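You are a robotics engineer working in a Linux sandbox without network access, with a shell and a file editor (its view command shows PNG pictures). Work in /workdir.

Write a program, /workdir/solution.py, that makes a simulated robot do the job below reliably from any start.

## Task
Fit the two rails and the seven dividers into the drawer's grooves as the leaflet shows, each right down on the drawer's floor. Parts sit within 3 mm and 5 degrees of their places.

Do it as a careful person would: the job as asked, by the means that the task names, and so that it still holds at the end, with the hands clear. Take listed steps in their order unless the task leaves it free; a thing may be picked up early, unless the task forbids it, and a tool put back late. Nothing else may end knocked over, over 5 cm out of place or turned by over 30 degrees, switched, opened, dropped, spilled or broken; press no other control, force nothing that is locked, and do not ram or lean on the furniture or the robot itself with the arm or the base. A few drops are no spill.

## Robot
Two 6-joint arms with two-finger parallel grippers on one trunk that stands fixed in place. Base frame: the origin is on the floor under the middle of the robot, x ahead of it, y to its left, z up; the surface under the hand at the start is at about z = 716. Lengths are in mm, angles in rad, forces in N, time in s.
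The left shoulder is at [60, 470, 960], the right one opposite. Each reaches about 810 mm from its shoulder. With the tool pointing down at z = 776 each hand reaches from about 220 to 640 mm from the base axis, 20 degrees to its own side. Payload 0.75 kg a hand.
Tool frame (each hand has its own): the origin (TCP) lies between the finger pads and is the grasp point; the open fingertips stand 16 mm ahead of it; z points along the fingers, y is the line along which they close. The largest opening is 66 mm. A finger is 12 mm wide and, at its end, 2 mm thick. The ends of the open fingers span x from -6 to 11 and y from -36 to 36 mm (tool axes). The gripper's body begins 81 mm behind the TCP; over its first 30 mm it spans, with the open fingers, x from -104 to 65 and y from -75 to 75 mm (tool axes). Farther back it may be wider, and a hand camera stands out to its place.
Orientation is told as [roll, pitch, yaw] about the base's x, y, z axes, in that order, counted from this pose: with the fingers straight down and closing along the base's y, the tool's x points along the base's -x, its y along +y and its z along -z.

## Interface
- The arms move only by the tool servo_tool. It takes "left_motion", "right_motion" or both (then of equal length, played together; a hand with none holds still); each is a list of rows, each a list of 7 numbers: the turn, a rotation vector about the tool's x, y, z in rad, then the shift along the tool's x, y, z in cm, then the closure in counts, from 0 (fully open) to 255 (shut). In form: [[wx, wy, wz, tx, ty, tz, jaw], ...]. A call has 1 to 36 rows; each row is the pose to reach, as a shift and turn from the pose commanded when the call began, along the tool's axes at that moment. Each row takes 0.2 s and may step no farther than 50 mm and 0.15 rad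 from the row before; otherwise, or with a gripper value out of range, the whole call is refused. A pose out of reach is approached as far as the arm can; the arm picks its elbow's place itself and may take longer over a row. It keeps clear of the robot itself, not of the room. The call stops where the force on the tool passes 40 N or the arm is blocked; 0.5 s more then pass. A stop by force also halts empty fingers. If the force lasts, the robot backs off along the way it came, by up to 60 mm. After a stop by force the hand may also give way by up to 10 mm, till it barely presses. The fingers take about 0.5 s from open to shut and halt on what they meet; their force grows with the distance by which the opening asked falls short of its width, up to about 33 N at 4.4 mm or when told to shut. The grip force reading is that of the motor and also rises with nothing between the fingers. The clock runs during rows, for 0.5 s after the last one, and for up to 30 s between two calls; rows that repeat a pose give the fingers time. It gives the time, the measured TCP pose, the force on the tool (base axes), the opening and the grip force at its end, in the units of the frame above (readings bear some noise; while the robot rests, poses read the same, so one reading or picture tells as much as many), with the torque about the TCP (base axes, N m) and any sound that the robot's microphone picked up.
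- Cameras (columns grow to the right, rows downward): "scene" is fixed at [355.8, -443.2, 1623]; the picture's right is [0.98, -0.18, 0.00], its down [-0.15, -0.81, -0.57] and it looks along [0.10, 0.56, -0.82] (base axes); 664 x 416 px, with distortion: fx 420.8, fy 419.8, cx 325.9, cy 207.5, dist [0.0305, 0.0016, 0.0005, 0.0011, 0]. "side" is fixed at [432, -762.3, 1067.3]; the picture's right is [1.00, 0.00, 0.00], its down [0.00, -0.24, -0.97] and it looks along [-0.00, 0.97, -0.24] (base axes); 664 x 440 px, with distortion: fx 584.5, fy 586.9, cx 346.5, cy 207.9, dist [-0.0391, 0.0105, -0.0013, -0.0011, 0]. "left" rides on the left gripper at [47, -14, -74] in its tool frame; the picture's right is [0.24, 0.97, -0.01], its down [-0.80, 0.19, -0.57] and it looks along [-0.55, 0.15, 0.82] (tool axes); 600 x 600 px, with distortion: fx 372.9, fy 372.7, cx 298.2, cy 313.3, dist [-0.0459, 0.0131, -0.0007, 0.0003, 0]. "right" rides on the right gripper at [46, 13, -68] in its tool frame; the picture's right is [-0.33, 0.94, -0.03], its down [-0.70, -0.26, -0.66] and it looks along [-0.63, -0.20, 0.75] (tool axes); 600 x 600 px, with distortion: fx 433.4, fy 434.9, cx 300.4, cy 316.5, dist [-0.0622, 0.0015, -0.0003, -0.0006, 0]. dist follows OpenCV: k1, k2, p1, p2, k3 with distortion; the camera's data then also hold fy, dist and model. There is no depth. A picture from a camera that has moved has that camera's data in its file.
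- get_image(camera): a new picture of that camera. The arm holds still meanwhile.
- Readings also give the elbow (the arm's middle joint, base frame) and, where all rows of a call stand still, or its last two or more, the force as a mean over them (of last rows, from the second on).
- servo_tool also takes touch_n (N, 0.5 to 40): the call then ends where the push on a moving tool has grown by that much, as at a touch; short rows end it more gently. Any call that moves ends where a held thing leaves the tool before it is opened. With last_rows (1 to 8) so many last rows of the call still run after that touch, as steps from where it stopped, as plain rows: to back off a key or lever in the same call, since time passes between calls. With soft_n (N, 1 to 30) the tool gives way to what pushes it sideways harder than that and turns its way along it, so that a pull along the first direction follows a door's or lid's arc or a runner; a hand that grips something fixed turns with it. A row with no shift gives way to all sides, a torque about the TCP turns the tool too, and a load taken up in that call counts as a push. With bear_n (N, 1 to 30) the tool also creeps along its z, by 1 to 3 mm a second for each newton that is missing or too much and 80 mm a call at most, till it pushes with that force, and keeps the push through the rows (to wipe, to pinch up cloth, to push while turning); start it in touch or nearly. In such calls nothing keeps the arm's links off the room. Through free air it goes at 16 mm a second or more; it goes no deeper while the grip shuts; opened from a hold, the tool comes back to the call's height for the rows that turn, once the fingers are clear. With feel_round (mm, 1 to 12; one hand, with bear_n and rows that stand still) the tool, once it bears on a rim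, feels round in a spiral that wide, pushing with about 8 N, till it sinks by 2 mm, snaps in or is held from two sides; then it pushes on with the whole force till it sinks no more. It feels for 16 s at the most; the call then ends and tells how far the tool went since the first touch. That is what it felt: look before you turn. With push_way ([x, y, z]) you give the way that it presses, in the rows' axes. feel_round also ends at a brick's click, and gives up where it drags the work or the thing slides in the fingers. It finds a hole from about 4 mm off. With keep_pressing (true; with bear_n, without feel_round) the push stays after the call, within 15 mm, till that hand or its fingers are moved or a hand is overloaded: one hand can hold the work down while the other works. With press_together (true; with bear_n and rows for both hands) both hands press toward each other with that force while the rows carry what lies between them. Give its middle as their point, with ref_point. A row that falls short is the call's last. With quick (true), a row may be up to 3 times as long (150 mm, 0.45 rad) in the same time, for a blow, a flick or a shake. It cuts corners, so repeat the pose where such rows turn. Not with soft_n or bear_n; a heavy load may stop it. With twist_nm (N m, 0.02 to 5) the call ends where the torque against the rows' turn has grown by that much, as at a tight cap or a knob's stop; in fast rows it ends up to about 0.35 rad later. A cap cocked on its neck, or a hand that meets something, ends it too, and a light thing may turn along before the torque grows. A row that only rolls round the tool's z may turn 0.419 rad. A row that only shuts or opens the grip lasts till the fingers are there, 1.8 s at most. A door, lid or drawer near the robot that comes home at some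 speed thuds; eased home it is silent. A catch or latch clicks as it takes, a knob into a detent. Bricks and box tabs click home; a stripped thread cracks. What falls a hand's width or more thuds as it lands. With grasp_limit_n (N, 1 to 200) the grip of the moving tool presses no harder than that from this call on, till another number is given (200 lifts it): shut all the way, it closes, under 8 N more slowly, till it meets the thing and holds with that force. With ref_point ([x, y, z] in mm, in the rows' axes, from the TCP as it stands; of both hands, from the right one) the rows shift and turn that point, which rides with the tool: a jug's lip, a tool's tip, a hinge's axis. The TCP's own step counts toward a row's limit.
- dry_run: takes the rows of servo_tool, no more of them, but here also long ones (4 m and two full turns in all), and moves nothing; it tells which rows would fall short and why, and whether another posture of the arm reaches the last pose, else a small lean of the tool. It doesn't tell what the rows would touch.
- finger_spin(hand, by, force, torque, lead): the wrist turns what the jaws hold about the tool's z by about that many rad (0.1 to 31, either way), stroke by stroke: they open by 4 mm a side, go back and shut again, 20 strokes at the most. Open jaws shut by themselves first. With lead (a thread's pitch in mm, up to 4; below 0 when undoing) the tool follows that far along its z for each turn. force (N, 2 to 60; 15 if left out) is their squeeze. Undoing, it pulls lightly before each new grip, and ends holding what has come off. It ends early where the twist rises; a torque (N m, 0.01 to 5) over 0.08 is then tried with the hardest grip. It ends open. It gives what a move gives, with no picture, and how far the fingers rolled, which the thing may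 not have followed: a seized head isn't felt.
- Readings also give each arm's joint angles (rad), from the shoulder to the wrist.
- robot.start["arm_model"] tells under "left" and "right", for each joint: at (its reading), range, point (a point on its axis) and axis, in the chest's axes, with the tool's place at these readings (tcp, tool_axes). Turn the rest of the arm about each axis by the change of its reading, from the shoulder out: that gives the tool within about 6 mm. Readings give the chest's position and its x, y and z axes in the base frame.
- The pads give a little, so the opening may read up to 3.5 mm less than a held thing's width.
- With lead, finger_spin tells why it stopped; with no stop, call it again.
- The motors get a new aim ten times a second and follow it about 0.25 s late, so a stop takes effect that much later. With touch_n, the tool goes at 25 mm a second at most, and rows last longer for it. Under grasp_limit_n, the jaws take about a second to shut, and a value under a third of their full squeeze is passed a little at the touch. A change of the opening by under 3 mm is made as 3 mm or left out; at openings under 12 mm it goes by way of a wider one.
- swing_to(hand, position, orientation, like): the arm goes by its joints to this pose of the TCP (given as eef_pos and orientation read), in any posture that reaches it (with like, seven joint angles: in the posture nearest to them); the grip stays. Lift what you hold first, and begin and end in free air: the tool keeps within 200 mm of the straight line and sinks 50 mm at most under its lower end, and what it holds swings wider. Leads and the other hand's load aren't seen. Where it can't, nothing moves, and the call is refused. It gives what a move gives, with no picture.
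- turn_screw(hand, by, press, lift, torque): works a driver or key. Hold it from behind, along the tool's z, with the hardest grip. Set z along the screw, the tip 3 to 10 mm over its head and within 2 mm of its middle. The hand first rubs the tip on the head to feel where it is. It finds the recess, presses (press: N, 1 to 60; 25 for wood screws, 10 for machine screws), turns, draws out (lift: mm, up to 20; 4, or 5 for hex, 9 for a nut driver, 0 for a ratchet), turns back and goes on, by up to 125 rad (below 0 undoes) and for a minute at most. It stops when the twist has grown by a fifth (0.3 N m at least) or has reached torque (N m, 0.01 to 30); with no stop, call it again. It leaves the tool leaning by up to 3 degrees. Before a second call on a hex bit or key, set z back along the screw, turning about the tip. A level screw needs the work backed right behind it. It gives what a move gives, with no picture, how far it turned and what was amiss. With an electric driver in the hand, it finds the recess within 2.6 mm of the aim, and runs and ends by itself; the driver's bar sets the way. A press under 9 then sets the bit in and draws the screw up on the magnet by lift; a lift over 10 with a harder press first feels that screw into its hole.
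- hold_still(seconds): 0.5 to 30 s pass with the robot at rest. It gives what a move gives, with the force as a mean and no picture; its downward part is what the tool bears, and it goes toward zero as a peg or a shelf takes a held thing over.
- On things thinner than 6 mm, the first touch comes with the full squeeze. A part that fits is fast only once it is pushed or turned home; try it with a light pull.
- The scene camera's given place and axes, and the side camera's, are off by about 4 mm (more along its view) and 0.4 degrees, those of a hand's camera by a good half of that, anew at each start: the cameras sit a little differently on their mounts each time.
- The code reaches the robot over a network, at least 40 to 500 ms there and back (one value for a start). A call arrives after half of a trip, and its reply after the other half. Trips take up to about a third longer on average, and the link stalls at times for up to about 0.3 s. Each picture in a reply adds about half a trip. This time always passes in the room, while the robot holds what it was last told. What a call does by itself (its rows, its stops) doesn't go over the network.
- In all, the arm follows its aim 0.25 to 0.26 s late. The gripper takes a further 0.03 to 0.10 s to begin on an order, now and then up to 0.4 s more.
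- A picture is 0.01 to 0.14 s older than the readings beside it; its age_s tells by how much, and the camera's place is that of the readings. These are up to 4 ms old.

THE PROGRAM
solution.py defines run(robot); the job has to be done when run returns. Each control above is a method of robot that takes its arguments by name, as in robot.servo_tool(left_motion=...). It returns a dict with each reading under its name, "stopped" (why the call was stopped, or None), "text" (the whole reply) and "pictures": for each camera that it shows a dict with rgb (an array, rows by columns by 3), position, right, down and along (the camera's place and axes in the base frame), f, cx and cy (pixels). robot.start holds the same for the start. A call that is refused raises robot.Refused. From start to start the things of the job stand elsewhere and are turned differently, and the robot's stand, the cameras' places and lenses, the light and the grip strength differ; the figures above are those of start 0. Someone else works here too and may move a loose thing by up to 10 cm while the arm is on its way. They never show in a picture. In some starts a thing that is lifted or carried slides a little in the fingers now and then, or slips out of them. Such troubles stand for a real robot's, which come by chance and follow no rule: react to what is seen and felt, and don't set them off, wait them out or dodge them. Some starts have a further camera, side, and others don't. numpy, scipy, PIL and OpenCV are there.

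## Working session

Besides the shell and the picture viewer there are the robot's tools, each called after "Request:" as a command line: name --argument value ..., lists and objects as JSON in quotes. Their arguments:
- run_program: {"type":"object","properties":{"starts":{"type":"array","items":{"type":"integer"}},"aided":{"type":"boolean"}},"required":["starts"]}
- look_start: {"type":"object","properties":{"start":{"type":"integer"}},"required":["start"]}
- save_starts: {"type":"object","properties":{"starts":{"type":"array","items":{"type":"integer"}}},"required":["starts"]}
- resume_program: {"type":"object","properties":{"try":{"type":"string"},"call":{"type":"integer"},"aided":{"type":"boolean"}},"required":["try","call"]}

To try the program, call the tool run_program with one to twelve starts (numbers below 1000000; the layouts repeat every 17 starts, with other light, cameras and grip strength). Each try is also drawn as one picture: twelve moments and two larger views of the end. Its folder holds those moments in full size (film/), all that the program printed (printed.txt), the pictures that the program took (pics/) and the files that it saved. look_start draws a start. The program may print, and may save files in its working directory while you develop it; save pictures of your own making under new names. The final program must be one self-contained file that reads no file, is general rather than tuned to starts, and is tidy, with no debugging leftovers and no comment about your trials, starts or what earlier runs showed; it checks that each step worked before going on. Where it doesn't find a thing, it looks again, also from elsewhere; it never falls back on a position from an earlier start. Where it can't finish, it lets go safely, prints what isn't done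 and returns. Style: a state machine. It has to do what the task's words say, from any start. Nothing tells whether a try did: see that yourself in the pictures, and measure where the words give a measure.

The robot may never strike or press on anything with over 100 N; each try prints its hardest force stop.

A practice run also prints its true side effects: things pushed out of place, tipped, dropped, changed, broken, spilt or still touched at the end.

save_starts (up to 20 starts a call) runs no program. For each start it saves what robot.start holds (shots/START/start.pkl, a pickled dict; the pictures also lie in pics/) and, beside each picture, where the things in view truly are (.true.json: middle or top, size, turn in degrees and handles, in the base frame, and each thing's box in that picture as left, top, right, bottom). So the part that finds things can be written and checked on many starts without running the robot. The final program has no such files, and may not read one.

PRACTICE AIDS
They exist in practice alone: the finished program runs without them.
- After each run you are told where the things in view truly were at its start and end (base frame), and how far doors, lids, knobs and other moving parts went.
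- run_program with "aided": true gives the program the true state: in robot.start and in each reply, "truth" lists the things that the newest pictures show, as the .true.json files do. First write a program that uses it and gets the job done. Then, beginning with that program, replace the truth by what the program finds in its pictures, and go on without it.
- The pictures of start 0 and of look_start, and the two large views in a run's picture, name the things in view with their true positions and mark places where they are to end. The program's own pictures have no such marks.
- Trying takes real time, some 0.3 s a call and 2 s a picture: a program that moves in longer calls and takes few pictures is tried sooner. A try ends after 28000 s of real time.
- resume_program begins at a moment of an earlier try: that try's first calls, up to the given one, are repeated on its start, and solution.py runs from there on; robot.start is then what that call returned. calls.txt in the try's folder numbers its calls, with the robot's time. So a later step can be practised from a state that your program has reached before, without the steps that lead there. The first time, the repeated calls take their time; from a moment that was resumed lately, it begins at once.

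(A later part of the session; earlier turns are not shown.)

```bash
cd /workdir && cat src/1_base* src/3_arm*
```

```text
"""Fits two grooved rails and seven dividers into the grooves of a drawer.

One Kalman filter holds the places of the drawer and the parts together with the errors of the arms
and cameras; it is fed by matching edge models to the pictures. One arm sets each part in while the
other watches. A part that no single arm can both fetch and fit is stood on the robot's deck and
taken up anew. The job itself is the state machine in class Job.

Lengths are in mm, angles in rad. A pose is a 4 x 4 matrix; a twist is a shift and a rotation vector.
"""
import itertools
from collections import Counter, namedtuple
from functools import cached_property, lru_cache

import cv2
import numpy as np
from scipy.spatial import cKDTree
from scipy.spatial.transform import Rotation

# The kit at its nominal size; its true scale is measured. The drawer's frame has its origin on the
# board under the drawer's middle, y toward the drawer's front and x across it, away from the robot.
# A part's frame has its origin in the part's middle, x along it and z up.
HALF_WIDTH, HALF_LENGTH = 123.3, 147.95         # to the bottoms of the walls' grooves
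WALL, WALL_TOP, FLOOR = 8.3, 67.8, 9.8
BOARD = (163.5, 433.2, 13.5)                    # half width, half length, thickness
PITCH, GROOVE, RAIL_GROOVE = 48.18, 6.62, 12.05
RAIL_X, RAIL_CORE = (-24.07, 41.44), 2.98
RAMP, RAMP_DROP = 2.8, 7.0                      # the lead-in at the top of the end walls
HEIGHT = 48.18
SIZES = {"rail": (295.2, 11.55, HEIGHT), "long": (95.5, 6.05, HEIGHT),
         "short": (58.9, 6.05, HEIGHT), "medium": (78.2, 6.05, HEIGHT)}

# The leaflet's steps: kind of part, lane (from the robot's side) and groove (from the drawer's front).
LEAFLET = (("rail", 1, None), ("rail", 0, None), ("long", 0, 2), ("long", 0, 5), ("short", 1, 1),
           ("short", 1, 3), ("short", 1, 5), ("medium", 2, 2), ("medium", 2, 4))

TABLE_ABOUT = 716.0
DECK_TOP, DECK_FRONT = 833.0, 175.0             # the robot's own platform between its arms
OPEN = 65.9

RANDOM = np.random.default_rng(0)


class Dropped(Exception):
    """The part has left the fingers."""


class Hindered(Exception):
    """A motion cannot be made."""


# ------------------------------------------------------------------------------------------ poses

def pose(shift=(0, 0, 0), turn=(0, 0, 0)):
    result = np.eye(4)
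    result[:3, :3] = cv2.Rodrigues(np.array(turn, float))[0]
    result[:3, 3] = shift
    return result


def pose_from_axes(position, axes):
    left, _, right = np.linalg.svd(np.transpose(axes))
    result = pose(position)
    result[:3, :3] = left @ right
    return result


def inverse(place):
    result = np.eye(4)
    result[:3, :3] = place[:3, :3].T
    result[:3, 3] = -place[:3, 3] @ place[:3, :3]
    return result


def apply(place, points):
    return np.asarray(points) @ place[:3, :3].T + place[:3, 3]


def raised(place, height):
    return pose((0, 0, height)) @ place


def twist(place):
    return np.r_[place[:3, 3], Rotation.from_matrix(place[:3, :3]).as_rotvec()]


def twisted(place, by):
    return place @ pose(by[:3], by[3:])


def adjoint(place):
    result = np.zeros((6, 6))
    result[:3, :3] = result[3:, 3:] = place[:3, :3]
    result[:3, 3:] = np.cross(place[:3, 3], place[:3, :3].T).T
    return result


def unit(vectors):
    return vectors / (np.linalg.norm(vectors, axis=-1, keepdims=True) + 1e-12)


HALF_TURNS = (pose(), pose(turn=(0, 0, np.pi)))


# ----------------------------------------------------------------------------------------- shapes

def corners(low, high):
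    return np.array(list(itertools.product(*zip(low, high))), float)


def lattice(block, spacing):
    """Points all over the surface of a block that is given by its eight corners."""
    block = block.reshape(2, 2, 2, 3)
    shares = []
    for axis in range(3):
        length = np.linalg.norm(np.diff(block, axis=axis), axis=-1).max()
        share = np.linspace(0, 1, int(np.ceil(length / spacing)) + 1)
        shares.append(np.c_[1 - share, share])
    points = np.einsum("ai,bj,ck,ijkx->abcx", *shares, block)
    outside = np.ones(points.shape[:3], bool)
    outside[1:-1, 1:-1, 1:-1] = False
    return points[outside]


def first_hits(eye, points, boxes):
    """For each point, at what multiple of the way from the eye a box is met; all in the boxes' frame."""
    rays = (points - eye).astype(np.float32)
    rays[np.abs(rays) < 1e-6] = 1e-6
    low, high = (boxes[:, 0] + 0.03 - eye).astype(np.float32), (boxes[:, 1] - 0.03 - eye).astype(np.float32)
    enter, leave = np.float32(0), np.float32(np.inf)
    for axis in range(3):
        a, b = low[:, axis] / rays[:, axis, None], high[:, axis] / rays[:, axis, None]
        enter, leave = np.maximum(enter, np.minimum(a, b)), np.minimum(leave, np.maximum(a, b))
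    return np.where(enter < leave, enter, np.inf).min(1, initial=np.inf)


def unscreened(points, screens):
    """Which points show from the origin; screens are pairs of a pose and boxes in its frame."""
    shown = np.ones(len(points), bool)
    for place, boxes in screens:
        back = inverse(place)
        shown[shown] = first_hits(back[:3, 3], apply(back, points[shown]), boxes) >= 1
    return shown


class Shape:
    """Edges to match, solids that hide edges, and the coarser boxes that an arm must keep off.

    A plain shape is all of one colour: its creases show poorly, and no other edges show on its faces.
    """

    def __init__(self, plain=False):
        self.plain = plain
        self.edges, self.solids, self.bulk = np.empty((0, 2, 3)), np.empty((0, 2, 3)), np.empty((0, 2, 3))

    def add_line(self, *points):
        self.edges = np.r_[self.edges, list(zip(points, points[1:]))]

    def add_solid(self, a, b):
        self.solids = np.r_[self.solids, [np.sort([a, b], axis=0)]]

    def add_bulk(self, a, b):
        self.bulk = np.r_[self.bulk, [np.sort([a, b], axis=0)]]

    def add_frame(self, low, high):
        for a, b in itertools.combinations(np.unique(corners(low, high), axis=0), 2):
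            if np.count_nonzero(a - b) == 1:
                self.add_line(a, b)

    def add_block(self, low, high):
        self.add_frame(low, high)
        self.add_solid(low, high)
        self.add_bulk(low, high)

    def add_grooved_face(self, axis, root, face, half, grooves, width, foot, top, chamfer):
        """The chamfered lands between upright grooves, standing out from root to face along an axis."""
        def point(depth, along, z):
            return (along, depth, z) if axis else (depth, along, z)

        crest, shoulder = face + np.sign(root - face) * chamfer, top - chamfer
        ends = [-half] + [groove + side * width / 2 for groove in grooves for side in (-1, 1)] + [half]
        for a, b in zip(ends[::2], ends[1::2]):
            self.add_frame(point(face, a, foot), point(face, b, shoulder))
            self.add_line(point(crest, a + chamfer, top), point(crest, b - chamfer, top))
            for end, inset in ((a, a + chamfer), (b, b - chamfer)):
                if abs(end) < half:
                    self.add_line(point(root, end, foot), point(root, end, shoulder), point(face, end, shoulder),
                                  point(crest, inset, top), point(root, inset, top))
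            self.add_solid(point(root, a, foot), point(face, b, shoulder))
            self.add_solid(point(root, a + chamfer, shoulder - 1), point(crest, b - chamfer, top))


def drawer_shape():
    shape = Shape()
    width, length = HALF_WIDTH + WALL, HALF_LENGTH + WALL
    side_face, end_face = HALF_WIDTH - 2.82, HALF_LENGTH - 3.56
    shape.add_frame((-width, -length, 0), (width, length, WALL_TOP))
    mouth = np.array([HALF_WIDTH + 0.7, HALF_LENGTH + RAMP, WALL_TOP])
    shape.add_frame(mouth * (-1, -1, 1), mouth)
    shape.add_bulk((-width, -length, 0), (width, length, FLOOR))
    shape.add_block((-143.9, length, 0), (143.9, length + 18, 96.3))
    shape.add_bulk((-16, length, 32), (16, length + 46, 64))
    shape.add_block(np.negative(BOARD), (*BOARD[:2], 0))
    for side in (-1, 1):
        shape.add_solid((side * HALF_WIDTH, -length, 0), (side * width, length, WALL_TOP))
        shape.add_solid((-width, side * HALF_LENGTH, 0), (width, side * length, WALL_TOP - RAMP_DROP))
        shape.add_solid((-width, side * (HALF_LENGTH + RAMP), 0), (width, side * length, WALL_TOP))
        shape.add_bulk((side * side_face, -length, 0), (side * width, length, WALL_TOP))
        shape.add_bulk((-width, side * end_face, 0), (width, side * length, WALL_TOP))
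        shape.add_grooved_face(0, side * HALF_WIDTH, side * side_face, HALF_LENGTH,
                               PITCH * np.arange(-2, 3), GROOVE, FLOOR, WALL_TOP, 1.8)
        shape.add_grooved_face(1, side * HALF_LENGTH, side * end_face, HALF_WIDTH,
                               RAIL_X, RAIL_GROOVE, FLOOR, WALL_TOP, 1.8)
    return shape


def part_shape(kind):
    shape = Shape(plain=True)
    half = np.array(SIZES[kind]) / 2
    if kind != "rail":
        shoulder, crest = half - (0, 0, 1.2), half - (1.2, 1.2, 0)
        shape.add_frame(-half, shoulder)
        shape.add_frame(crest * (-1, -1, 1), crest)
        shape.add_solid(-half, shoulder)
        shape.add_solid(crest * (-1, -1, 0), crest)
        shape.add_bulk(-half, half)
        return shape
    length, face, top = half
    grooves = PITCH * np.arange(-2, 3)
    shape.add_solid((1.5 - length, -RAIL_CORE, -top), (length - 1.5, RAIL_CORE, top))
    shape.add_bulk(-half, half)
    for side in (-1, 1):
        shape.add_grooved_face(1, side * RAIL_CORE, side * face, length, grooves, GROOVE, -top, top, 1.5)
        for inset, z in ((0, -top), (0, top - 1.5), (1.5, top)):
            shape.add_line((side * (length - inset), inset - face, z), (side * (length - inset), face - inset, z))
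        for groove in grooves:
            shape.add_line((groove - GROOVE / 2, side * RAIL_CORE, top), (groove + GROOVE / 2, side * RAIL_CORE, top))
    return shape


def fingers_shape(opening):
    """The outline of the open fingers as a hand's camera sees it, in the tool's frame."""
    shape = Shape()
    for side in (-1, 1):
        points = (np.array([(-21.5, 5.17, -40), (-1.35, -0.42, 16.1), (8.35, -0.42, 16.1), (8.35, 1.78, 16.1),
                            (14.46, 14.7, -14)]) + (0, opening / 2, 0)) * (1, side, 1)
        shape.add_line(*points[:3])
        shape.add_line(*points[3:])
    return shape


SHAPES = {kind: part_shape(kind) for kind in SIZES}


# --------------------------------------------------------------------------------------- estimate

class Belief:
    """An extended Kalman filter. Its members keep their own means and own a span of the state each."""

    SIZE = 128

    def __init__(self):
        self.covariance = np.zeros((self.SIZE, self.SIZE))
        self.members = []

    def enrol(self, member, spread):
        first = self.members[-1].span.stop if self.members else 0
        member.span = slice(first, first + len(spread))
        self.members.append(member)
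        self.loosen(member, spread)

    def loosen(self, member, spread, keep=1.0):
        """Scales the member's errors by keep and adds new ones to them."""
        keep = np.broadcast_to(keep, len(spread))
        self.covariance[member.span] *= keep[:, None]
        self.covariance[:, member.span] *= keep
        self.covariance[member.span, member.span] += np.diag(np.square(spread))

    def fuse(self, predict, fit):
        """Takes in a fitted pose; predict gives the expected pose and its derivative by the state."""
        done = np.zeros(self.SIZE)
        for _ in range(3):
            expected, slope = predict()
            cross = self.covariance @ slope.T
            gain = cross @ np.linalg.inv(np.eye(6) + fit.information @ slope @ cross)
            step = gain @ (fit.information @ (twist(inverse(expected) @ fit.view) + slope @ done) + fit.pull)
            for member in self.members:
                member.correct((step - done)[member.span])
            done = step
        self.covariance -= gain @ fit.information @ cross.T
        self.covariance = (self.covariance + self.covariance.T) / 2


class Scale:
    """The kit's true size over its nominal one."""

    def __init__(self, belief):
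        self.value = 1.0
        belief.enrol(self, [0.03])

    def correct(self, step):
        self.value *= np.exp(step[0])


class Frame:
    """An uncertain pose on a parent: another frame, an arm's tool, or None for the robot's base."""

    def __init__(self, belief):
        self.belief, self.parent, self.local = belief, None, pose()
        belief.enrol(self, np.zeros(6))

    def put(self, parent, local, spread):
        self.parent, self.local = parent, local
        self.belief.loosen(self, spread, keep=0.0)

    def loosen(self, spread):
        self.belief.loosen(self, spread)

    def correct(self, step):
        self.local = twisted(self.local, step)

    @property
    def place(self):
        return self.parent.place @ self.local if self.parent else self.local

    def slope(self):
        """The derivative of the frame's twist in the base frame by the state."""
        result = self.parent.slope() if self.parent else np.zeros((6, Belief.SIZE))
        result[:, self.span] = adjoint(self.place)
        return result


class Body(Frame):
    """The drawer or a part; misses counts the latest pictures that should have shown it and did not."""

    def __init__(self, belief, kind, shape):
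        super().__init__(belief)
        self.kind, self.shape, self.known, self.misses = kind, shape, False, 0


# ------------------------------------------------------------------------------------------- arms

Obstacles = namedtuple("Obstacles", "turns shifts halves margins")


def obstacles_from(items):
    """Packs triples of a pose, boxes in its frame and the margin to keep from them."""
    backs, halves, margins = [], [], []
    for place, boxes, margin in items:
        for low, high in np.asarray(boxes, float):
            backs.append(inverse(place @ pose((low + high) / 2)))
            halves.append((high - low) / 2)
            margins.append(margin)
    backs = np.float32(backs)
    return Obstacles(backs[:, :3, :3], backs[:, :3, 3:], np.float32(halves)[..., None], np.float32(margins)[:, None])


def gaps_to(obstacles, points):
    """Each point's signed distance from the nearest obstacle, less that obstacle's margin."""
    offsets = np.abs(obstacles.turns @ np.float32(points.T) + obstacles.shifts) - obstacles.halves
    beyond = np.maximum(offsets, 0)
    return (np.sqrt((beyond * beyond).sum(1)) + np.minimum(offsets.max(1), 0) - obstacles.margins).min(0)


@lru_cache(maxsize=None)
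def finger_clouds(opening):
    """The fingers as convex clouds of points in the tool's frame."""
    sections = ((16, -2, 8.5, 2), (-14, -12.5, 15, 14.7), (-40, -21, 22, 24), (-48, -23, 29, 27), (-81, -24, 29, 27))
    clouds = []
    for side, pair in itertools.product((-1, 1), zip(sections, sections[1:])):
        block = [(x, side * (opening / 2 + y), z) for z, back, front, thick in pair
                 for x in (back, front) for y in (0, thick)]
        clouds.append(lattice(np.array(block), 6 if pair[0][0] > 0 else 12))
    return clouds


class Arm:
    """An arm's geometry, the errors of its readings, and its motion.

    Its joints are waist, shoulder, elbow, forearm roll, wrist bend and wrist roll. The true angles
    differ from those read by an offset, a sag under the arm's weight and a play that comes and goes.
    """

    AXES = (2, 1, 1, 0, 1, 0)
    FLANGE = pose(turn=(0, np.pi / 2, 0))
    LOWEST, HIGHEST = np.array([(-2.55, -2.35, 0.19, -2.85, 0.15, -3.0), (2.55, -0.154, 2.65, 2.85, 2.17, 3.0)])
    MARGINS = np.array([0.15, 0.02, 0.11, 0.15, 0.15, 0.15])
    PLAY = np.array([1.0, 1.0, 1.2, 2.0, 1.5, 2.5]) * 1e-3
    SCATTER = np.array([1.2, 2.0, 3.0, 2.5, 3.0, 2.5]) * 1e-3
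    LEAST_STEP = np.array([0.6, 0.6, 0.8, 1.5, 1.5, 2.5]) * 1e-3
    STIFFNESS = np.array([40, 135, 135, 40, 40, 10])
    SLANT = 0.3                 # how far a push may point aside
    FINGERTIP = np.array([2.5, 0, 16])

    def __init__(self, robot, side, belief):
        self.robot, self.side, self.belief = robot, side, belief
        model = robot.start["arm_model"][side]
        pivots = np.array([*model["point"], model["tcp"]])[[1, 3, 5, 7]] + np.round(robot.start["chest position"])
        upper, fore, self.hand_length = np.linalg.norm(np.diff(pivots, axis=0), axis=1)
        self.shoulder, self.lengths = pivots[0], (upper, fore)
        self.start_place = pose_from_axes(pivots[3], model["tool_axes"])
        self.errors = np.zeros((3, 6))
        belief.enrol(self, np.r_[.025, .02, .02, .05, .05, .05, 0, .002, .002, .008, .008, .008, self.PLAY])
        self.camera = Camera(belief, side, robot.start["pictures"][side], self)
        self.read = self.solve(self.start_place)
        self.read_loads = self.loads(self.read)
        self.opening, self.closure, self.held, self.aim = robot.start[side + "_grip_width"], 0.0, None, None
        lens = self.camera.mount[:3, 3]
        self.links = ((1, [[(0, -45, -35), (upper + 30, 45, 85)]], 50),
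                      (2, [[(0, -40, -30), (fore + 20, 40, 30)]], 40),
                      (6, [[(-24, -75, -112), (24, 75, -81)], [(-32, -40, -200), (32, 40, -112)],
                           [(-115, -30, -160), (-24, 30, -88)], [lens - (16, 16, 26), lens + (22, 16, 6)]], 18))
        self.link_clouds = [(link, lattice(corners(*box), spacing))
                            for link, boxes, spacing in self.links for box in boxes]
        # How far each joint's aim must lead it: by its load, by friction against its heading, and a rest.
        self.heading = np.zeros(6)
        self.lead = np.c_[np.zeros(6), [.004, .009, .008, .004, .0015, .004], np.zeros(6)]
        self.lead_covariance = np.tile(np.diag([.002, .003, .003]) ** 2, (6, 1, 1))

    # geometry

    def frames(self, joints):
        """The poses of the six links and of the tool."""
        offsets = (0, 0, *self.lengths, 0, 0)
        result = [pose(self.shoulder)]
        for angle, axis, offset in zip(joints, self.AXES, offsets):
            result.append(result[-1] @ pose((offset, 0, 0), [angle * (k == axis) for k in range(3)]))
        return np.array([*result[1:], result[-1] @ pose((self.hand_length, 0, 0)) @ self.FLANGE])

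    def tool(self, joints):
        return self.frames(joints)[6]

    def screws(self, joints):
        """The derivative of the tool's twist in the base frame by the joint angles."""
        frames = self.frames(joints)
        axes = frames[range(6), :3, self.AXES]
        return np.c_[np.cross(frames[:6, :3, 3], axes), axes].T

    def solve(self, place, least_bend=0.0):
        """The joint angles for a pose of the tool, or for the nearest one with the elbow bent so far."""
        upper, fore = self.lengths
        x, y, z = wrist = place[:3, 3] - self.hand_length * place[:3, 2] - self.shoulder
        stretch = (wrist @ wrist - upper ** 2 - fore ** 2) / (2 * upper * fore)
        elbow = np.arccos(np.clip(stretch, -1, np.cos(least_bend)))
        waist = np.arctan2(y, x)
        lift = -np.arctan2(z, np.hypot(x, y)) - np.arctan2(fore * np.sin(elbow), upper + fore * np.cos(elbow))
        rest = pose(turn=(0, -lift - elbow, 0)) @ pose(turn=(0, 0, -waist)) @ place @ self.FLANGE.T
        return np.array([waist, lift, elbow, np.arctan2(rest[1, 0], -rest[2, 0]),
                         np.arccos(np.clip(rest[0, 0], -1, 1)), np.arctan2(rest[0, 1], rest[0, 2])])

    def spare(self, joints):
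        """How far each joint is from its nearer stop, in comfortable margins."""
        read = joints - self.errors[0]
        return np.minimum(read - self.LOWEST, self.HIGHEST - read) / self.MARGINS

    def reach(self, place, spare=0.0):
        """The true joint angles for a pose of the tool, or None where it is beyond the arm."""
        joints = self.solve(place)
        return joints if self.spare(joints).min() > spare else None

    def loads(self, joints):
        """The torques of the arm's own weight, in N m."""
        frames = self.frames(joints)
        result = np.zeros(6)
        for weight, link, centre in ((7.8, 1, (200, 0, 0)), (7.3, 2, (180, 0, 0)), (8.8, 6, (-12, 0, -120))):
            for joint, axis in enumerate(self.AXES[:link + 1]):
                lever = apply(frames[link], centre) - frames[joint, :3, 3]
                result[joint] += weight * (lever[0] * frames[joint, 1, axis] - lever[1] * frames[joint, 0, axis])
        return result / 1000

    def pressing(self, place, point, way, depth):
        """The pose to go for so that a point, held up with the tool at this place, presses that way and so deep.

        The joints give so unevenly that simply going farther that way may press more aside than ahead.
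        """
        joints = self.solve(place)
        levers = (adjoint(pose(-point)) @ self.screws(joints))[:3]
        force = np.linalg.solve(levers / self.STIFFNESS @ levers.T, way)
        aside = force / (force @ way) - way
        turns = (way + unit(aside) * min(np.linalg.norm(aside), self.SLANT)) @ levers / self.STIFFNESS
        return self.tool(joints + turns * depth / (levers @ turns @ way))

    def clouds(self, joints, opening):
        """The fingers and the other links as two lists of convex clouds of points in the base frame."""
        frames = self.frames(joints)
        return ([apply(frames[6], cloud) for cloud in finger_clouds(round(opening))],
                [apply(frames[link], cloud) for link, cloud in self.link_clouds])

    def boxes(self, joints):
        """The arm as pairs of a pose and boxes in its frame."""
        frames = self.frames(joints)
        fingers = [(cloud.min(0), cloud.max(0)) for cloud in finger_clouds(round(self.opening))]
        return [(frames[6], np.array(fingers))] + [(frames[link], np.array(boxes)) for link, boxes, _ in self.links]

    def clearance(self, joints, opening, obstacles, cargo=None):
        """The least room between the obstacles and the arm; cargo are further points on the tool."""
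        fingers, links = self.clouds(joints, opening)
        if cargo is not None:
            fingers.append(apply(self.tool(joints), cargo))
        return min(gaps_to(obstacles, np.concatenate(fingers)).min() - 1.5,
                   gaps_to(obstacles, np.concatenate(links)).min() - 6)

    # estimate

    def error(self, joints):
        return self.errors[0] + self.errors[1] * self.loads(joints) + self.errors[2]

    @property
    def joints(self):
        return self.read + self.errors[0] + self.errors[1] * self.read_loads + self.errors[2]

    @property
    def place(self):
        return self.tool(self.joints)

    def slope(self):
        by_joint, result = self.screws(self.joints), np.zeros((6, Belief.SIZE))
        result[:, self.span] = np.c_[by_joint, by_joint * self.read_loads, by_joint]
        return result

    def doubt(self):
        """How far the tool is likely to be from where it is thought to be."""
        slope = (adjoint(inverse(self.place)) @ self.slope())[:3]
        return np.sqrt(np.trace(slope @ self.belief.covariance @ slope.T))

    def correct(self, step):
        self.errors += step.reshape(3, 6)

    def note_place(self, place):
        """Takes in a reading of the tool's pose. The farther the arm went, the more its play changed."""
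        read = self.solve(place)
        keep = np.exp(-np.sqrt(np.abs(read - self.read).max() / 0.6))
        self.errors[2] *= keep
        self.belief.loosen(self, np.r_[np.zeros(12), self.PLAY * np.sqrt(1 - keep ** 2)], np.repeat([1, 1, keep], 6))
        self.read, self.read_loads = read, self.loads(read + self.errors[0])

    def stated(self, reply):
        turn = Rotation.from_euler("xyz", reply[self.side + "_orientation"]).as_rotvec()
        return pose(reply[self.side + "_eef_pos"], turn) @ pose(turn=(0, np.pi, 0))

    def note(self, reply):
        self.note_place(self.stated(reply))
        self.opening = reply[self.side + "_grip_width"]

    # motion

    def take_aim(self):
        """Rows count from the commanded pose; this makes it known, by commanding the present one."""
        reply = self.robot.hold_still(seconds=0.5)
        self.aim = self.stated(reply)
        try:
            reply = self.robot.swing_to(hand=self.side, position=reply[self.side + "_eef_pos"],
                                        orientation=reply[self.side + "_orientation"],
                                        like=reply[self.side + "_joint angles"])
        except self.robot.Refused:
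            log('swing refused')  #dbg
            self.lead_covariance[:, 2, 2] += 0.02 ** 2
        self.note(reply)

    def send(self, aims):
        """Plays the aims, one a row, at the present closure."""
        while aims:
            steps = np.array([twist(inverse(self.aim) @ aim) for aim in aims[:36]])
            count = 1 + np.argmax(np.r_[np.linalg.norm(np.diff(steps[:, 3:], axis=0), axis=1), 1] > 0.148)
            rows = [np.r_[step[3:], step[:3] / 10, self.closure].tolist() for step in steps[:count]]
            last, aims = aims[count - 1], aims[count:]
            try:
                reply = self.robot.servo_tool(**{self.side + "_motion": rows})
            except self.robot.Refused as refusal:
                raise Hindered(f"a motion was refused: {refusal}") from refusal
            self.note(reply)
            astray = np.linalg.norm(self.stated(reply)[:3, 3] - last[:3, 3]) > 50
            self.aim = None if reply["stopped"] or astray or "out of reach" in reply["text"] else last
            if self.held and self.opening < 1.5:
                raise Dropped(f"the {self.held.kind} part slipped out of the {self.side} hand")
            if self.aim is None:
                raise Hindered(f"the {self.side} arm was stopped: {reply['stopped']}")

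    def play(self, knots, pace):
        """Moves the aim through these joint angles at up to pace mm a row, easing in and out."""
        knots = np.clip(knots, self.LOWEST, self.HIGHEST)
        path = np.vstack([np.linspace(a, b, int(np.abs(b - a).max() / 0.03) + 2) for a, b in zip(knots, knots[1:])])
        tools = [self.tool(joints) for joints in path]
        moves = np.array([twist(inverse(a) @ b) for a, b in zip(tools, tools[1:])])
        lengths = np.max([np.linalg.norm(moves[:, :3], axis=1), 330 * np.linalg.norm(moves[:, 3:], axis=1),
                          250 * np.abs(np.diff(path, axis=0)).max(1)], axis=0)
        marks, gone, aims = np.r_[0, np.cumsum(lengths + 1e-9)], 0.0, []
        while gone < marks[-1]:
            gone += min(pace, 12 + gone, max(0.7, (marks[-1] - gone) / 2))
            aims.append(self.tool([np.interp(gone, marks, angles) for angles in path.T]))
        self.send(aims)

    def lead_terms(self, read):
        return np.c_[self.loads(read), self.heading, np.ones(6)]

    def learn_lead(self, travel):
        """Updates the lead of the joints that have just slid freely."""
        self.heading = np.where(self.heading, self.heading, np.sign(travel) * (np.abs(travel) > 0.002))
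        terms = self.lead_terms(self.read)
        self.lead_covariance[:, 2, 2] += np.clip(0.01 * np.abs(travel).max(), 0.0005, 0.002) ** 2
        cross = np.einsum("jab,jb->ja", self.lead_covariance, terms) * np.abs(self.heading)[:, None]
        gain = cross / ((cross * terms).sum(1) + self.SCATTER ** 2)[:, None]
        self.lead += gain * (self.solve(self.aim) - self.read - (self.lead * terms).sum(1))[:, None]
        self.lead_covariance -= gain[:, :, None] * cross[:, None]

    def drive(self, waypoints, pace, free=True):
        """Goes through true joint angles; free tells that nothing is touched on the way."""
        if self.aim is None:
            self.take_aim()
        origin = here = self.read
        knots, self.heading = [self.solve(self.aim)], np.zeros(6)
        for waypoint in waypoints:
            step = waypoint - self.error(waypoint) - here
            step *= (np.abs(step) > self.LEAST_STEP) | (step * self.heading > 0)
            self.heading = np.where(step, np.sign(step), self.heading)
            knots += [read + (self.lead * self.lead_terms(read)).sum(1) for read in (here, here + step)]
            here = here + step
        self.play(knots, pace)
        rec('drive', side=self.side, origin=origin, goal=here, aim=self.solve(self.aim), read=self.read, heading=self.heading, lead=self.lead.copy(), free=free, err=self.tool(self.read)[:3, 3] - self.tool(here)[:3, 3])  #dbg
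        if free:
            self.learn_lead(self.read - origin)

    def glide(self, *places, pace=10.0, free=True):
        """Moves the tool along straight lines through the given poses."""
        waypoints, here, straightest = [], self.place, self.LOWEST[2] + self.errors[0, 2] + 0.02
        for place in places:
            step = twist(inverse(here) @ place)
            count = int(np.linalg.norm(step * (1, 1, 1, 200, 200, 200)) / pace) + 1
            waypoints += [self.solve(twisted(here, step * k / count), straightest) for k in range(1, count + 1)]
            here = place
        self.drive(waypoints, 1.5 * pace, free)

    def settle(self, place, within):
        """Goes to a pose in free air, and corrects until the tool is that near."""
        for _ in range(3):
            self.glide(place)
            if np.linalg.norm(twist(inverse(self.place) @ place) * (1, 1, 1, 60, 60, 60)) < within:
                return

    def grip(self, opening):
        if self.aim is None:
            self.take_aim()
        self.closure = 255 * (1 - opening / OPEN)
        self.send([self.aim] * 3)
```

```bash
cd /workdir && cat src/6_job.py
```

```text
# -------------------------------------------------------------------------------------------- job

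GROOVE_MIDDLE = 0.8             # how far along its slot a part is shifted to have its corner amid the groove
GROOVE_BOTTOM = -0.4            # the same for the corner to touch the groove's bottom
PRESS = 5.5                     # how far the arm is strained to press a part down
DOWN_WITHIN = 2.2               # how far above the floor a part may be measured and count as down
NUDGE = np.array([3, 3, 1, 0.01, 0.005, 0.04])      # how far a standing part may be from where it was seen
SLIDE = np.array([4, 0.2, 6, 0.005, 0.06, 0.015])   # how far a part may slide in the fingers
GIVE = np.array([0, 0.6, 0, 0.02, 0, 0.005])        # how far the grooves may force a part over between the pads
PROUD = np.array([0.3, 0.3, 5, 0.01, 0.02, 0])      # how far a part may stand out of its grooves


class Job:
    """The state machine. Each state is a method that does one step, checks it and returns the next."""

    PATIENCE = 15               # how often a state may be entered for one slot

    def __init__(self, robot):
        self.world = World(robot)
        self.planner = Planner(self.world)
        self.slot = self.leg = self.source = self.hold = None
        self.visits = Counter()

    def run(self):
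        state = self.find_drawer
        while state:
            log('STATE', state.__name__, self.slot)  #dbg
            self.visits[state, self.slot] += 1
            if self.tries(state) > self.PATIENCE:
                state = self.give_up
            try:
                state = state()
            except (Dropped, Hindered) as trouble:
                print(trouble)
                log('TROUBLE', trouble)  #dbg
                remedy = self.note_drop if isinstance(trouble, Dropped) else self.back_off
                state = {self.give_up: self.finish, self.finish: self.report}.get(state, remedy)

    # helpers

    def tries(self, state):
        return self.visits[state, self.slot]

    def travel(self, arm, joints):
        if joints is None:
            raise Hindered(f"the {arm.side} arm does not reach")
        route = self.planner.route(arm, joints)
        if route is None:
            self.park(self.world.other(arm))
            route = self.planner.route(arm, joints)
        if route is None:
            raise Hindered(f"the {arm.side} arm has no clear route")
        if np.abs(joints - arm.joints).max() > 0.003:
            arm.drive(route, 30 if arm.held else 40)

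    def park(self, arm, spot=(290, 340, 1000)):
        """Draws the arm back to a spot on its own side, if it has a route there."""
        route = self.planner.route(arm, arm.solve(pose(np.multiply(spot, (1, np.sign(arm.shoulder[1]), 1))) @ DOWN))
        if route:
            arm.drive(route, 40)

    def regard(self, part, arms, jolt):
        """Measures the drawer, the fitted rails and the part with these arms' cameras; whether it showed."""
        world, seen = self.world, False
        marks = [slot.part for slot in world.slots if slot.kind == "rail" and slot.part not in (None, part)]
        for arm in arms:
            picture = world.look(arm.camera)
            for body in (world.drawer, *marks):
                world.locate(picture, body)
            seen = world.locate(picture, part, jolt) or seen
        return seen

    def glance(self, jolt):
        """Measures the part in work with the working hand's camera; whether it showed."""
        return self.world.locate(self.world.look(self.leg.arm.camera), self.leg.part, jolt)

    def unstrained(self, local):
        """A part's pose in the hand once the pads have drawn it into their plane; within that it stays as it is."""
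        return twisted(self.hold, twist(inverse(self.hold) @ local) * (1, 0, 1, 0, 1, 0))

    def holding(self, place):
        """The tool's pose that has the held part at this place."""
        return place @ inverse(self.unstrained(self.leg.part.local))

    def bearing(self, place, along=0.0, down=0.0, spot=0):
        """The same for a part that presses toward its leading end, and down at a spot from -1 (that end) to 1."""
        arm = self.leg.arm
        lead, foot = apply(place, self.world.size(self.slot.kind) / 2 * [(-1, 0, -1), (spot, 0, -1)])
        return arm.pressing(arm.pressing(self.holding(place), lead, -place[:3, 0], along), foot, -place[:3, 2], down)

    def has_slid(self):
        """Whether the part has moved so far in the fingers that it should be grasped anew."""
        planned, actual = self.leg.target_turn @ self.leg.grasp, inverse(self.leg.part.local)
        tip = apply(actual, Arm.FINGERTIP)
        along, _, up = tip - apply(planned, Arm.FINGERTIP)
        turn = np.linalg.norm(twist(inverse(planned) @ actual)[3:])
        return abs(along) > 8 or up < -8 or tip[2] > self.world.scale.value * HEIGHT / 2 - 6 or turn > 0.17

    def watch_held(self, jolt=SLIDE):
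        """Measures the held part with both hands' cameras; whether it showed."""
        arm, part = self.leg.arm, self.leg.part
        part.loosen((0.4, 0.05, 0.4, 0.002, 0.008, 0.25 / SIZES[part.kind][0]))
        self.world.drawer.loosen((0.1, 0.1, 0, 0, 0, 0.0003))
        seen = self.regard(part, (self.world.other(arm), arm), jolt)
        log(' feet', self.slot.feet(part.place).ravel(), 'over rims', self.slot.feet(part.place)[:, 2] - self.slot.rims, 'in hand', twist(self.leg.target_turn @ self.leg.grasp @ part.local) * (1, 1, 1, 1e3, 1e3, 1e3), seen)  #dbg
        return seen

    def let_go(self):
        """Takes the strain off the arm, so that it does not spring aside, then opens and lifts the hand."""
        arm, part = self.leg.arm, self.leg.part
        arm.held = None
        arm.glide(arm.place, free=False)
        arm.grip(self.world.size(part.kind)[1] + JAW_ROOM)
        self.withdraw(arm, 65)

    def withdraw(self, arm, height):
        arm.glide(raised(arm.place, height))
        arm.grip(OPEN)

    def stand_at(self, target):
        """Stands the held part on a level surface."""
        arm, part = self.leg.arm, self.leg.part
        self.travel(arm, arm.reach(self.holding(raised(target, 60))))
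        part.loosen((0.5, 0, 0.5, 0, 0.01, 0))
        if not self.glance(SLIDE):
            self.bring_to_watch(self.world.other(arm), part.place, arm.boxes(arm.joints)[1:])
            self.regard(part, (self.world.other(arm), arm), 2 * SLIDE)
        log(' in hand', twist(self.leg.target_turn @ self.leg.grasp @ part.local) * (1, 1, 1, 1e3, 1e3, 1e3))  #dbg
        arm.settle(self.holding(raised(target, 6)), 1.0)
        arm.glide(self.holding(raised(target, -3)), pace=3, free=False)
        log(' set down', twist(inverse(target) @ part.place) * (1, 1, 1, 1e3, 1e3, 1e3))  #dbg
        part.put(None, twisted(target, twist(inverse(target) @ part.place) * (1, 1, 0, 0, 0, 1)),
                 (1.5, 1.5, 0.7, 0.003, 0.001, 0.02))
        self.let_go()

    def bring_to_watch(self, watcher, place, hindrances=(), staying=0.0):
        """Points a hand's camera at the face of a part of the present kind at this place."""
        def liking(joints, eye):
            offset = apply(inverse(place), eye[:3, 3])
            _, facing, steep = np.abs(unit(offset))
            near = np.abs(joints - watcher.joints).max() < (0.003 if staying > 0 else 0.5)
            return 0.6 * min(facing, 0.75) + min(steep, 0.55) - np.linalg.norm(offset) / 700 + staying * near

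        half = self.world.size(self.slot.kind) / 2 * (1, 0, 1)
        face = apply(place, lattice(corners((0, 0, 4) - half, half), 25))
        self.travel(watcher, self.planner.viewpoint(watcher, face, (170, 400), liking, hindrances)[0])

    def work_in(self, end, stroke):
        """Lowers that end of the part, and stirs it toward its groove if it catches; whether it got under the rim.

        stroke gives the tool's poses that take the end so much deeper and toward the lead, and to these sides in turn.
        """
        slot, arm, part = self.slot, self.leg.arm, self.leg.part
        along = across = 0.0
        for sway, sides in ((0, (0, 0)), (1.5, (0, 1, -1, 0)), (2.5, (1, 0.5, -1, -0.5, 0.5, 0))):
            arm.glide(*stroke(1.3 * sway, along, sway * np.array(sides) - across), pace=3, free=False)
            if not self.watch_held(SLIDE + GIVE) or self.has_slid():
                break
            x, y, z = slot.feet(part.place)[end]
            if z < slot.throats[end]:
                log('IN', slot.kind, end, sway)  #dbg
                return True
            if max(abs(x), abs(y)) > 3.5:
                break
            along, across = np.clip(2 * x, 0, 3) if end else (x - GROOVE_MIDDLE) / 2, across + 0.7 * y
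        log('MISSED', slot.kind, end)  #dbg
        return False

    # states

    def find_drawer(self):
        """Looks for the drawer: first as the arms stand, then with each hand in turn high over the table."""
        world, tries = self.world, self.tries(self.find_drawer)
        if tries > 1 or self.slot:
            self.park(world.arms[tries % 2])
            self.park(world.arms[1 - tries % 2], RANDOM.uniform((260, 70, 1040), (330, 170, 1070)))
        return self.calibrate if world.find_drawer() else self.find_drawer

    def calibrate(self):
        """Each hand looks at the drawer from many sides, which tells the errors of its arm and camera."""
        world = self.world
        for arm in world.arms:
            self.park(world.other(arm))
            visited, sightings = [arm.joints], 0

            def novelty(joints, _):
                unlike = np.minimum(np.abs(visited - joints) * (2, 1.5, 1, 1, 1, 0.6), 0.8)
                return np.linalg.norm(unlike, axis=1).min() - 0.25 * np.abs(joints - visited[-1]).max() ** 2

            while sightings < 7 and len(visited) < sightings + 6:
                top = np.array([HALF_WIDTH, HALF_LENGTH, WALL_TOP + 3])
                rim = apply(world.drawer.place, lattice(corners(top * (-1, -1, 1), top), 60))
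                self.travel(arm, self.planner.viewpoint(arm, rim, (200, 380), novelty)[0])
                visited.append(arm.joints)
                sightings += bool(world.locate(world.look(arm.camera), world.drawer))
            log('CAL', arm.side, arm.errors[:2].ravel() * 1e3, twist(inverse(arm.camera.mount) @ arm.camera.local) * (1, 1, 1, 1e3, 1e3, 1e3), 'drawer', twist(world.drawer.place), 'scale', world.scale.value * 100)  #dbg
            if sightings < 5:
                return self.find_drawer
        return self.plan

    def plan(self):
        """Takes the leaflet's next step and chooses part, arm and grasp for it."""
        world = self.world
        if world.drawer_lost:
            return self.find_drawer
        self.slot = slot = next((slot for slot in world.slots if not slot.checked), None)
        if not slot:
            return self.inspect
        if slot.part:
            return self.check
        parts = [part for part in world.loose_parts() if part.kind == slot.kind and part.known]
        if not parts:
            return self.survey
        self.planner.whim = 0.15 * max(self.tries(self.approach) - 1, 0)
        self.leg = self.planner.next_leg(slot, [part for part in parts if part.place[2, 3] > DECK_TOP] or parts)
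        if self.leg: log('LEG', self.slot, self.leg.arm.side, self.leg.cost, 'grasp', twist(self.leg.grasp @ pose(Arm.FINGERTIP) @ DOWN), 'from', self.leg.part.place[:3, 3], 'to', 'slot' if self.leg.target is None else self.leg.target[:3, 3], 'gap', self.leg.gap)  #dbg
        return self.approach if self.leg else self.survey

    def survey(self):
        """Looks over the end of the board where parts of the wanted kind stand, or the deck if one was left there."""
        world, rails = self.world, self.slot.kind == "rail"
        parts = [part for part in world.loose_parts() if (part.kind == "rail") == rails]
        ground = world.drawer.place @ pose((0, 300 if rails else -300, 0))
        staged = [part for part in parts if part.place[2, 3] > DECK_TOP]
        if staged and (staged[0].known or self.tries(self.survey) % 2 == 0):
            parts, ground = staged, pose((DECK_FRONT - BOARD[0], staged[0].place[1, 3], DECK_TOP))
        arm = min(world.arms, key=lambda arm: np.linalg.norm(arm.shoulder - ground[:3, 3]))
        for part in parts:
            part.known = False
        half = np.array([150, 120, 0]) * min(1 + 0.2 * (self.tries(self.survey) - 1), 1.6)
        zone = apply(raised(ground, HEIGHT), lattice(corners(-half, half), 30))
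        crowd = [(ground, np.array([[(-200, -180, 0), (200, 180, HEIGHT - 1)]]))]
        pictures, wanted = [], np.ones(len(zone))

        def liking(_, eye):
            apart = min((np.linalg.norm(eye[:3, 3] - picture.place[:3, 3]) for picture in pictures), default=0)
            return 0.6 * unit(eye[:3, 3] - ground[:3, 3])[2] + min(apart, 100) / 300

        for _ in range(4 if rails else 5):
            joints, shown = self.planner.viewpoint(arm, zone, (200, 310), liking, crowd, wanted)
            self.travel(arm, joints)
            pictures.append(world.look(arm.camera))
            world.locate(pictures[-1], world.drawer)
            wanted[shown] *= 0.4
        world.find_standing(pictures, parts, ground, (BOARD[0], 150))
        if self.tries(self.survey) > 2 and parts is not staged:
            world.find_standing(pictures, parts, raised(ground, -BOARD[2]), (270, 240))
        return self.plan

    def approach(self):
        """Brings the open hand over the part and finds it there anew."""
        arm, part, leg = self.leg.arm, self.leg.part, self.leg
        self.travel(arm, arm.reach(raised(part.place @ leg.source_turn @ leg.grasp, lift_for(part.kind))))
        part.loosen((1.5, 1.5, 0.5, 0, 0, 2 / SIZES[part.kind][0]))
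        if not self.glance(NUDGE):
            log('UNSEEN at approach')  #dbg
            return self.survey
        return self.pick

    def pick(self):
        """Takes hold of the part and lifts it."""
        def grasp(height=0):
            return raised(part.place @ leg.source_turn @ leg.grasp, height)

        arm, part, leg = self.leg.arm, self.leg.part, self.leg
        thickness = self.world.size(part.kind)[1]
        arm.grip(thickness + JAW_ROOM)
        arm.settle(grasp(36), 2.0)
        part.loosen((0.5, 0.5, 0.5, 0.003, 0.003, 0.003))
        if self.glance(NUDGE) is False:
            log('UNSEEN before pick')  #dbg
            self.withdraw(arm, 40)
            return self.survey
        arm.glide(grasp(28), grasp(), pace=8)
        log(' grasp miss', twist(inverse(grasp()) @ arm.place) * (1, 1, 1, 1e3, 1e3, 1e3))  #dbg
        arm.grip(0)
        log(' width', arm.opening)  #dbg
        if not thickness - 4 < arm.opening < thickness + 2:
            log('EMPTY')  #dbg
            self.let_go()
            return self.survey
        # The jaws centre the part between them and leave it as it stood within their plane.
        shift = twist(leg.grasp @ inverse(arm.place) @ part.place @ leg.source_turn) * (1, 0, 1, 0, 1, 0)
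        self.source = part.place @ leg.source_turn @ leg.target_turn
        part.put(arm, twisted(inverse(leg.grasp), shift) @ leg.target_turn, (1, 0.25, 1.5, 0.005, 0.01, 0.005))
        arm.held, self.hold = part, part.local
        arm.glide(raised(arm.place, lift_for(part.kind)))
        return self.carry if leg.target is None else self.set_down

    def set_down(self):
        """Stands the part down for another grasp."""
        planned = self.leg.target is not None and not self.has_slid() and self.tries(self.back_off) < 2
        self.stand_at(self.leg.target if planned else self.planner.resting_place(self.leg.arm, self.source))
        self.glance(NUDGE)
        return self.plan

    def carry(self):
        """Takes the part over its slot and brings the other hand's camera to watch."""
        slot, arm, part = self.slot, self.leg.arm, self.leg.part
        above = arm.reach(self.holding(raised(slot.place, lift_for(part.kind))))
        if above is None or self.has_slid() or self.world.drawer_lost or self.tries(self.carry) % 5 == 0:
            log('REGRASP', self.has_slid(), above is None)  #dbg
            return self.set_down
        self.travel(arm, above)
        entry = slot.stance(slot.rims)
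        sweep = [item for place in (entry, raised(slot.place, self.leg.gap), part.place)
                 for item in arm.boxes(arm.solve(self.holding(place)))[1:]]
        self.bring_to_watch(self.world.other(arm), entry, sweep, 0.12 if self.tries(self.carry) == 1 else -0.3)
        if not self.watch_held():
            part.loosen(SLIDE / 2)
            return self.carry
        self.hold = part.local
        return self.carry if self.has_slid() or self.world.drawer.misses else self.align

    def align(self):
        """Brings the part's leading corner just over the middle of its groove."""
        slot, arm, part = self.slot, self.leg.arm, self.leg.part
        stances = [slot.stance(slot.entry_heights[0] + height, GROOVE_MIDDLE) for height in (9, 3, 2, 1.5, 1, 0.5)]
        arm.glide(*map(self.holding, stances[:2]))
        self.watch_held()
        self.hold = part.local
        for stance in stances[2:]:
            log(' miss', slot.feet(part.place)[0] - slot.feet(stance)[0])  #dbg
            if np.abs(slot.feet(part.place) - slot.feet(stance))[0, :2].max() < 0.7:
                break
            arm.glide(self.holding(stance))
        return self.enter_lead

    def enter_lead(self):
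        """Sets the leading end into its groove."""
        def stroke(deeper, along, sides):
            return [self.holding(slot.stance(slot.entry_heights[1] - deeper, GROOVE_MIDDLE + shift - along, (y, y)))
                    for shift, y in zip(itertools.cycle((0.3, -0.6)), sides)]

        slot = self.slot
        return self.enter_tail if self.work_in(0, stroke) else self.lift_out

    def enter_tail(self):
        """Slides the leading end to its groove's bottom, which lines up the other end, and sets that in."""
        def stroke(deeper, along, sides):
            beats = [(1.6, 0, sides[0]), *zip(itertools.cycle((1.6, 0)), itertools.repeat(PRESS + deeper), sides)]
            return [self.bearing(slot.stance(slot.entry_heights[2], GROOVE_BOTTOM, (0, y)), push + along, down, 1)
                    for push, down, y in beats]

        slot, arm, part = self.slot, self.leg.arm, self.leg.part
        for _ in range(3):
            arm.glide(self.bearing(slot.stance(slot.entry_heights[1], GROOVE_BOTTOM), 1.4), pace=3, free=False)
            log(' slid', slot.feet(part.place).ravel())  #dbg
            if self.has_slid() or np.abs(slot.feet(part.place)[0, :2] + (0.5, 0)).max() > 2:
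                log('LEADOUT', slot.kind)  #dbg
                break
            if self.work_in(1, stroke):
                return self.lower
        return self.lift_out

    def lift_out(self):
        """Draws a part that does not go in clear of the grooves again."""
        arm, part = self.leg.arm, self.leg.part
        height = lift_for(part.kind) - self.slot.feet(part.place)[:, 2].min()
        arm.glide(raised(arm.place, height), pace=5, free=False)
        self.world.drawer.loosen((1.5, 1.5, 0, 0, 0, 0.004))
        part.put(arm, self.unstrained(part.local), SLIDE / 4 + GIVE / 4)
        return self.carry

    def lower(self):
        """Slides the part down its grooves, a short way at first; rocks it if it sticks, and lets go."""
        slot, arm, part, gap = self.slot, self.leg.arm, self.leg.part, self.leg.gap
        stalls, height = 0, slot.height(part)
        while height > gap + 4 and stalls < 4 and slot.stray(part) < 3 and not self.has_slid():
            stride = 12 + 3 * stalls if stalls or height > slot.throats[1] - 7 else 1.5 * HEIGHT
            level = raised(slot.place, max(height - stride, (gap or -3) - 2 * stalls) + PRESS / 2)
            slants = (0.025, -0.025, 0.02, -0.02, 0) if stalls else (0,)
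            if stalls: log('ROCK', slot.kind, stalls)  #dbg
            places = [raised(slot.place, height - 2)] + [level @ pose(turn=(0, slant, 0)) for slant in slants]
            arm.glide(*(self.bearing(place, down=PRESS + 2 * stalls) for place in places), pace=4, free=False)
            self.watch_held(SLIDE + GIVE)
            stalls, height = stalls + (slot.height(part) > height - 5), slot.height(part)
        if slot.stray(part) >= 3 or height > min(gap + 20, HEIGHT - 4):
            log('STUCK', height, slot.stray(part))  #dbg
            return self.lift_out
        self.world.seat(part, slot)
        self.let_go()
        return self.check

    def check(self):
        """Looks whether the part stands in its slot, right down on the floor."""
        world, slot = self.world, self.slot
        arms = sorted(world.arms, key=lambda arm: -np.linalg.norm(arm.place[:3, 3] - slot.place[:3, 3]))
        if self.tries(self.check) > 1:
            arms.sort(key=lambda arm: -np.linalg.norm(arm.shoulder - slot.place[:3, 3]))
            self.park(arms[0])
            self.bring_to_watch(arms[1], raised(slot.place, HEIGHT), staying=-0.3)
        world.seat(slot.part, slot)
        seen = self.regard(slot.part, arms, PROUD * min(self.tries(self.check), 3))
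        log('SEATED', self.slot, self.slot.feet(slot.part.place).ravel(), seen)  #dbg
        slot.checked = seen and slot.height(slot.part) < DOWN_WITHIN
        if slot.checked:
            world.seat(slot.part, slot)
        elif not seen and self.tries(self.check) % 4 == 0:
            log('LOST')  #dbg
            slot.part.known, slot.part = False, None
        else:
            return self.check if self.tries(self.check) % 2 else self.press
        return self.plan

    def press(self):
        """Pushes a part that stands proud down with the shut fingertips."""
        touch = self.planner.touch(self.slot)
        log('PRESS', touch is not None)  #dbg
        if touch:
            arm, tool = touch
            self.travel(arm, arm.reach(raised(tool, 60)))
            self.world.locate(self.world.look(arm.camera), self.world.drawer)
            arm.grip(1)
            arm.settle(raised(tool, 50), 1.0)
            arm.glide(raised(tool, -12), pace=5, free=False)
            log(' pressed', twist(inverse(tool) @ arm.place)[:3])  #dbg
            self.withdraw(arm, 60)
        return self.check

    def inspect(self):
        """Looks over the finished drawer with both hands, in case a later step has lifted a part."""
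        world = self.world
        tops = np.array([raised(slot.place, HEIGHT)[:3, 3] for slot in world.slots])
        for slot in world.slots:
            world.seat(slot.part, slot)
        for arm in world.arms:
            self.park(world.other(arm))
            self.travel(arm, self.planner.viewpoint(arm, tops, (240, 340), lambda _, eye: eye[2, 2] / 2)[0])
            picture = world.look(arm.camera)
            world.locate(picture, world.drawer)
            for slot in world.slots:
                world.locate(picture, slot.part, PROUD)
        for slot in world.slots:
            slot.checked = slot.height(slot.part) < DOWN_WITHIN
        log('inspected', np.array([slot.feet(slot.part.place)[:, 2].max() for slot in world.slots]))  #dbg
        return self.finish if all(slot.checked for slot in world.slots) else self.plan

    def back_off(self):
        """Lifts the hands clear after a motion that failed, and takes the work up again."""
        world = self.world
        for arm in world.arms:
            if arm.clearance(arm.joints, arm.opening, world.obstacles(arm.held)) < (40 if arm.held else 10):
                arm.glide(raised(arm.place, 70), free=False)
            if not arm.held:
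                arm.grip(OPEN)
        if self.leg and self.leg.arm.held:
            return self.carry if self.leg.target is None else self.set_down
        if self.slot and self.tries(self.back_off) > 1 and not world.drawer_lost:
            return self.survey
        return self.plan if self.tries(self.plan) or self.slot else self.find_drawer

    def note_drop(self):
        """Clears the empty hand, and looks for the part in its grooves or where it was taken from."""
        world, slot, arm, part = self.world, self.slot, self.leg.arm, self.leg.part
        if slot.stray(part) < 6:
            world.seat(part, slot)
        else:
            world.rest(part, self.source, NUDGE / 2)
        arm.held = None
        self.withdraw(arm, 30)
        return self.plan

    def give_up(self):
        """Stands a part that is still in hand down."""
        if self.leg and self.leg.arm.held:
            self.leg.arm.glide(raised(self.leg.arm.place, 60), pace=5, free=False)
            self.stand_at(self.planner.resting_place(self.leg.arm, self.source))
        return self.finish

    def finish(self):
        for arm in self.world.arms:
            self.park(arm)
        return self.report

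    def report(self):
        missing = [str(slot) for slot in self.world.slots if not slot.checked]
        print("Not done: " + ", ".join(missing) if missing else "All parts are fitted.")


def run(robot):
    Job(robot).run()
```

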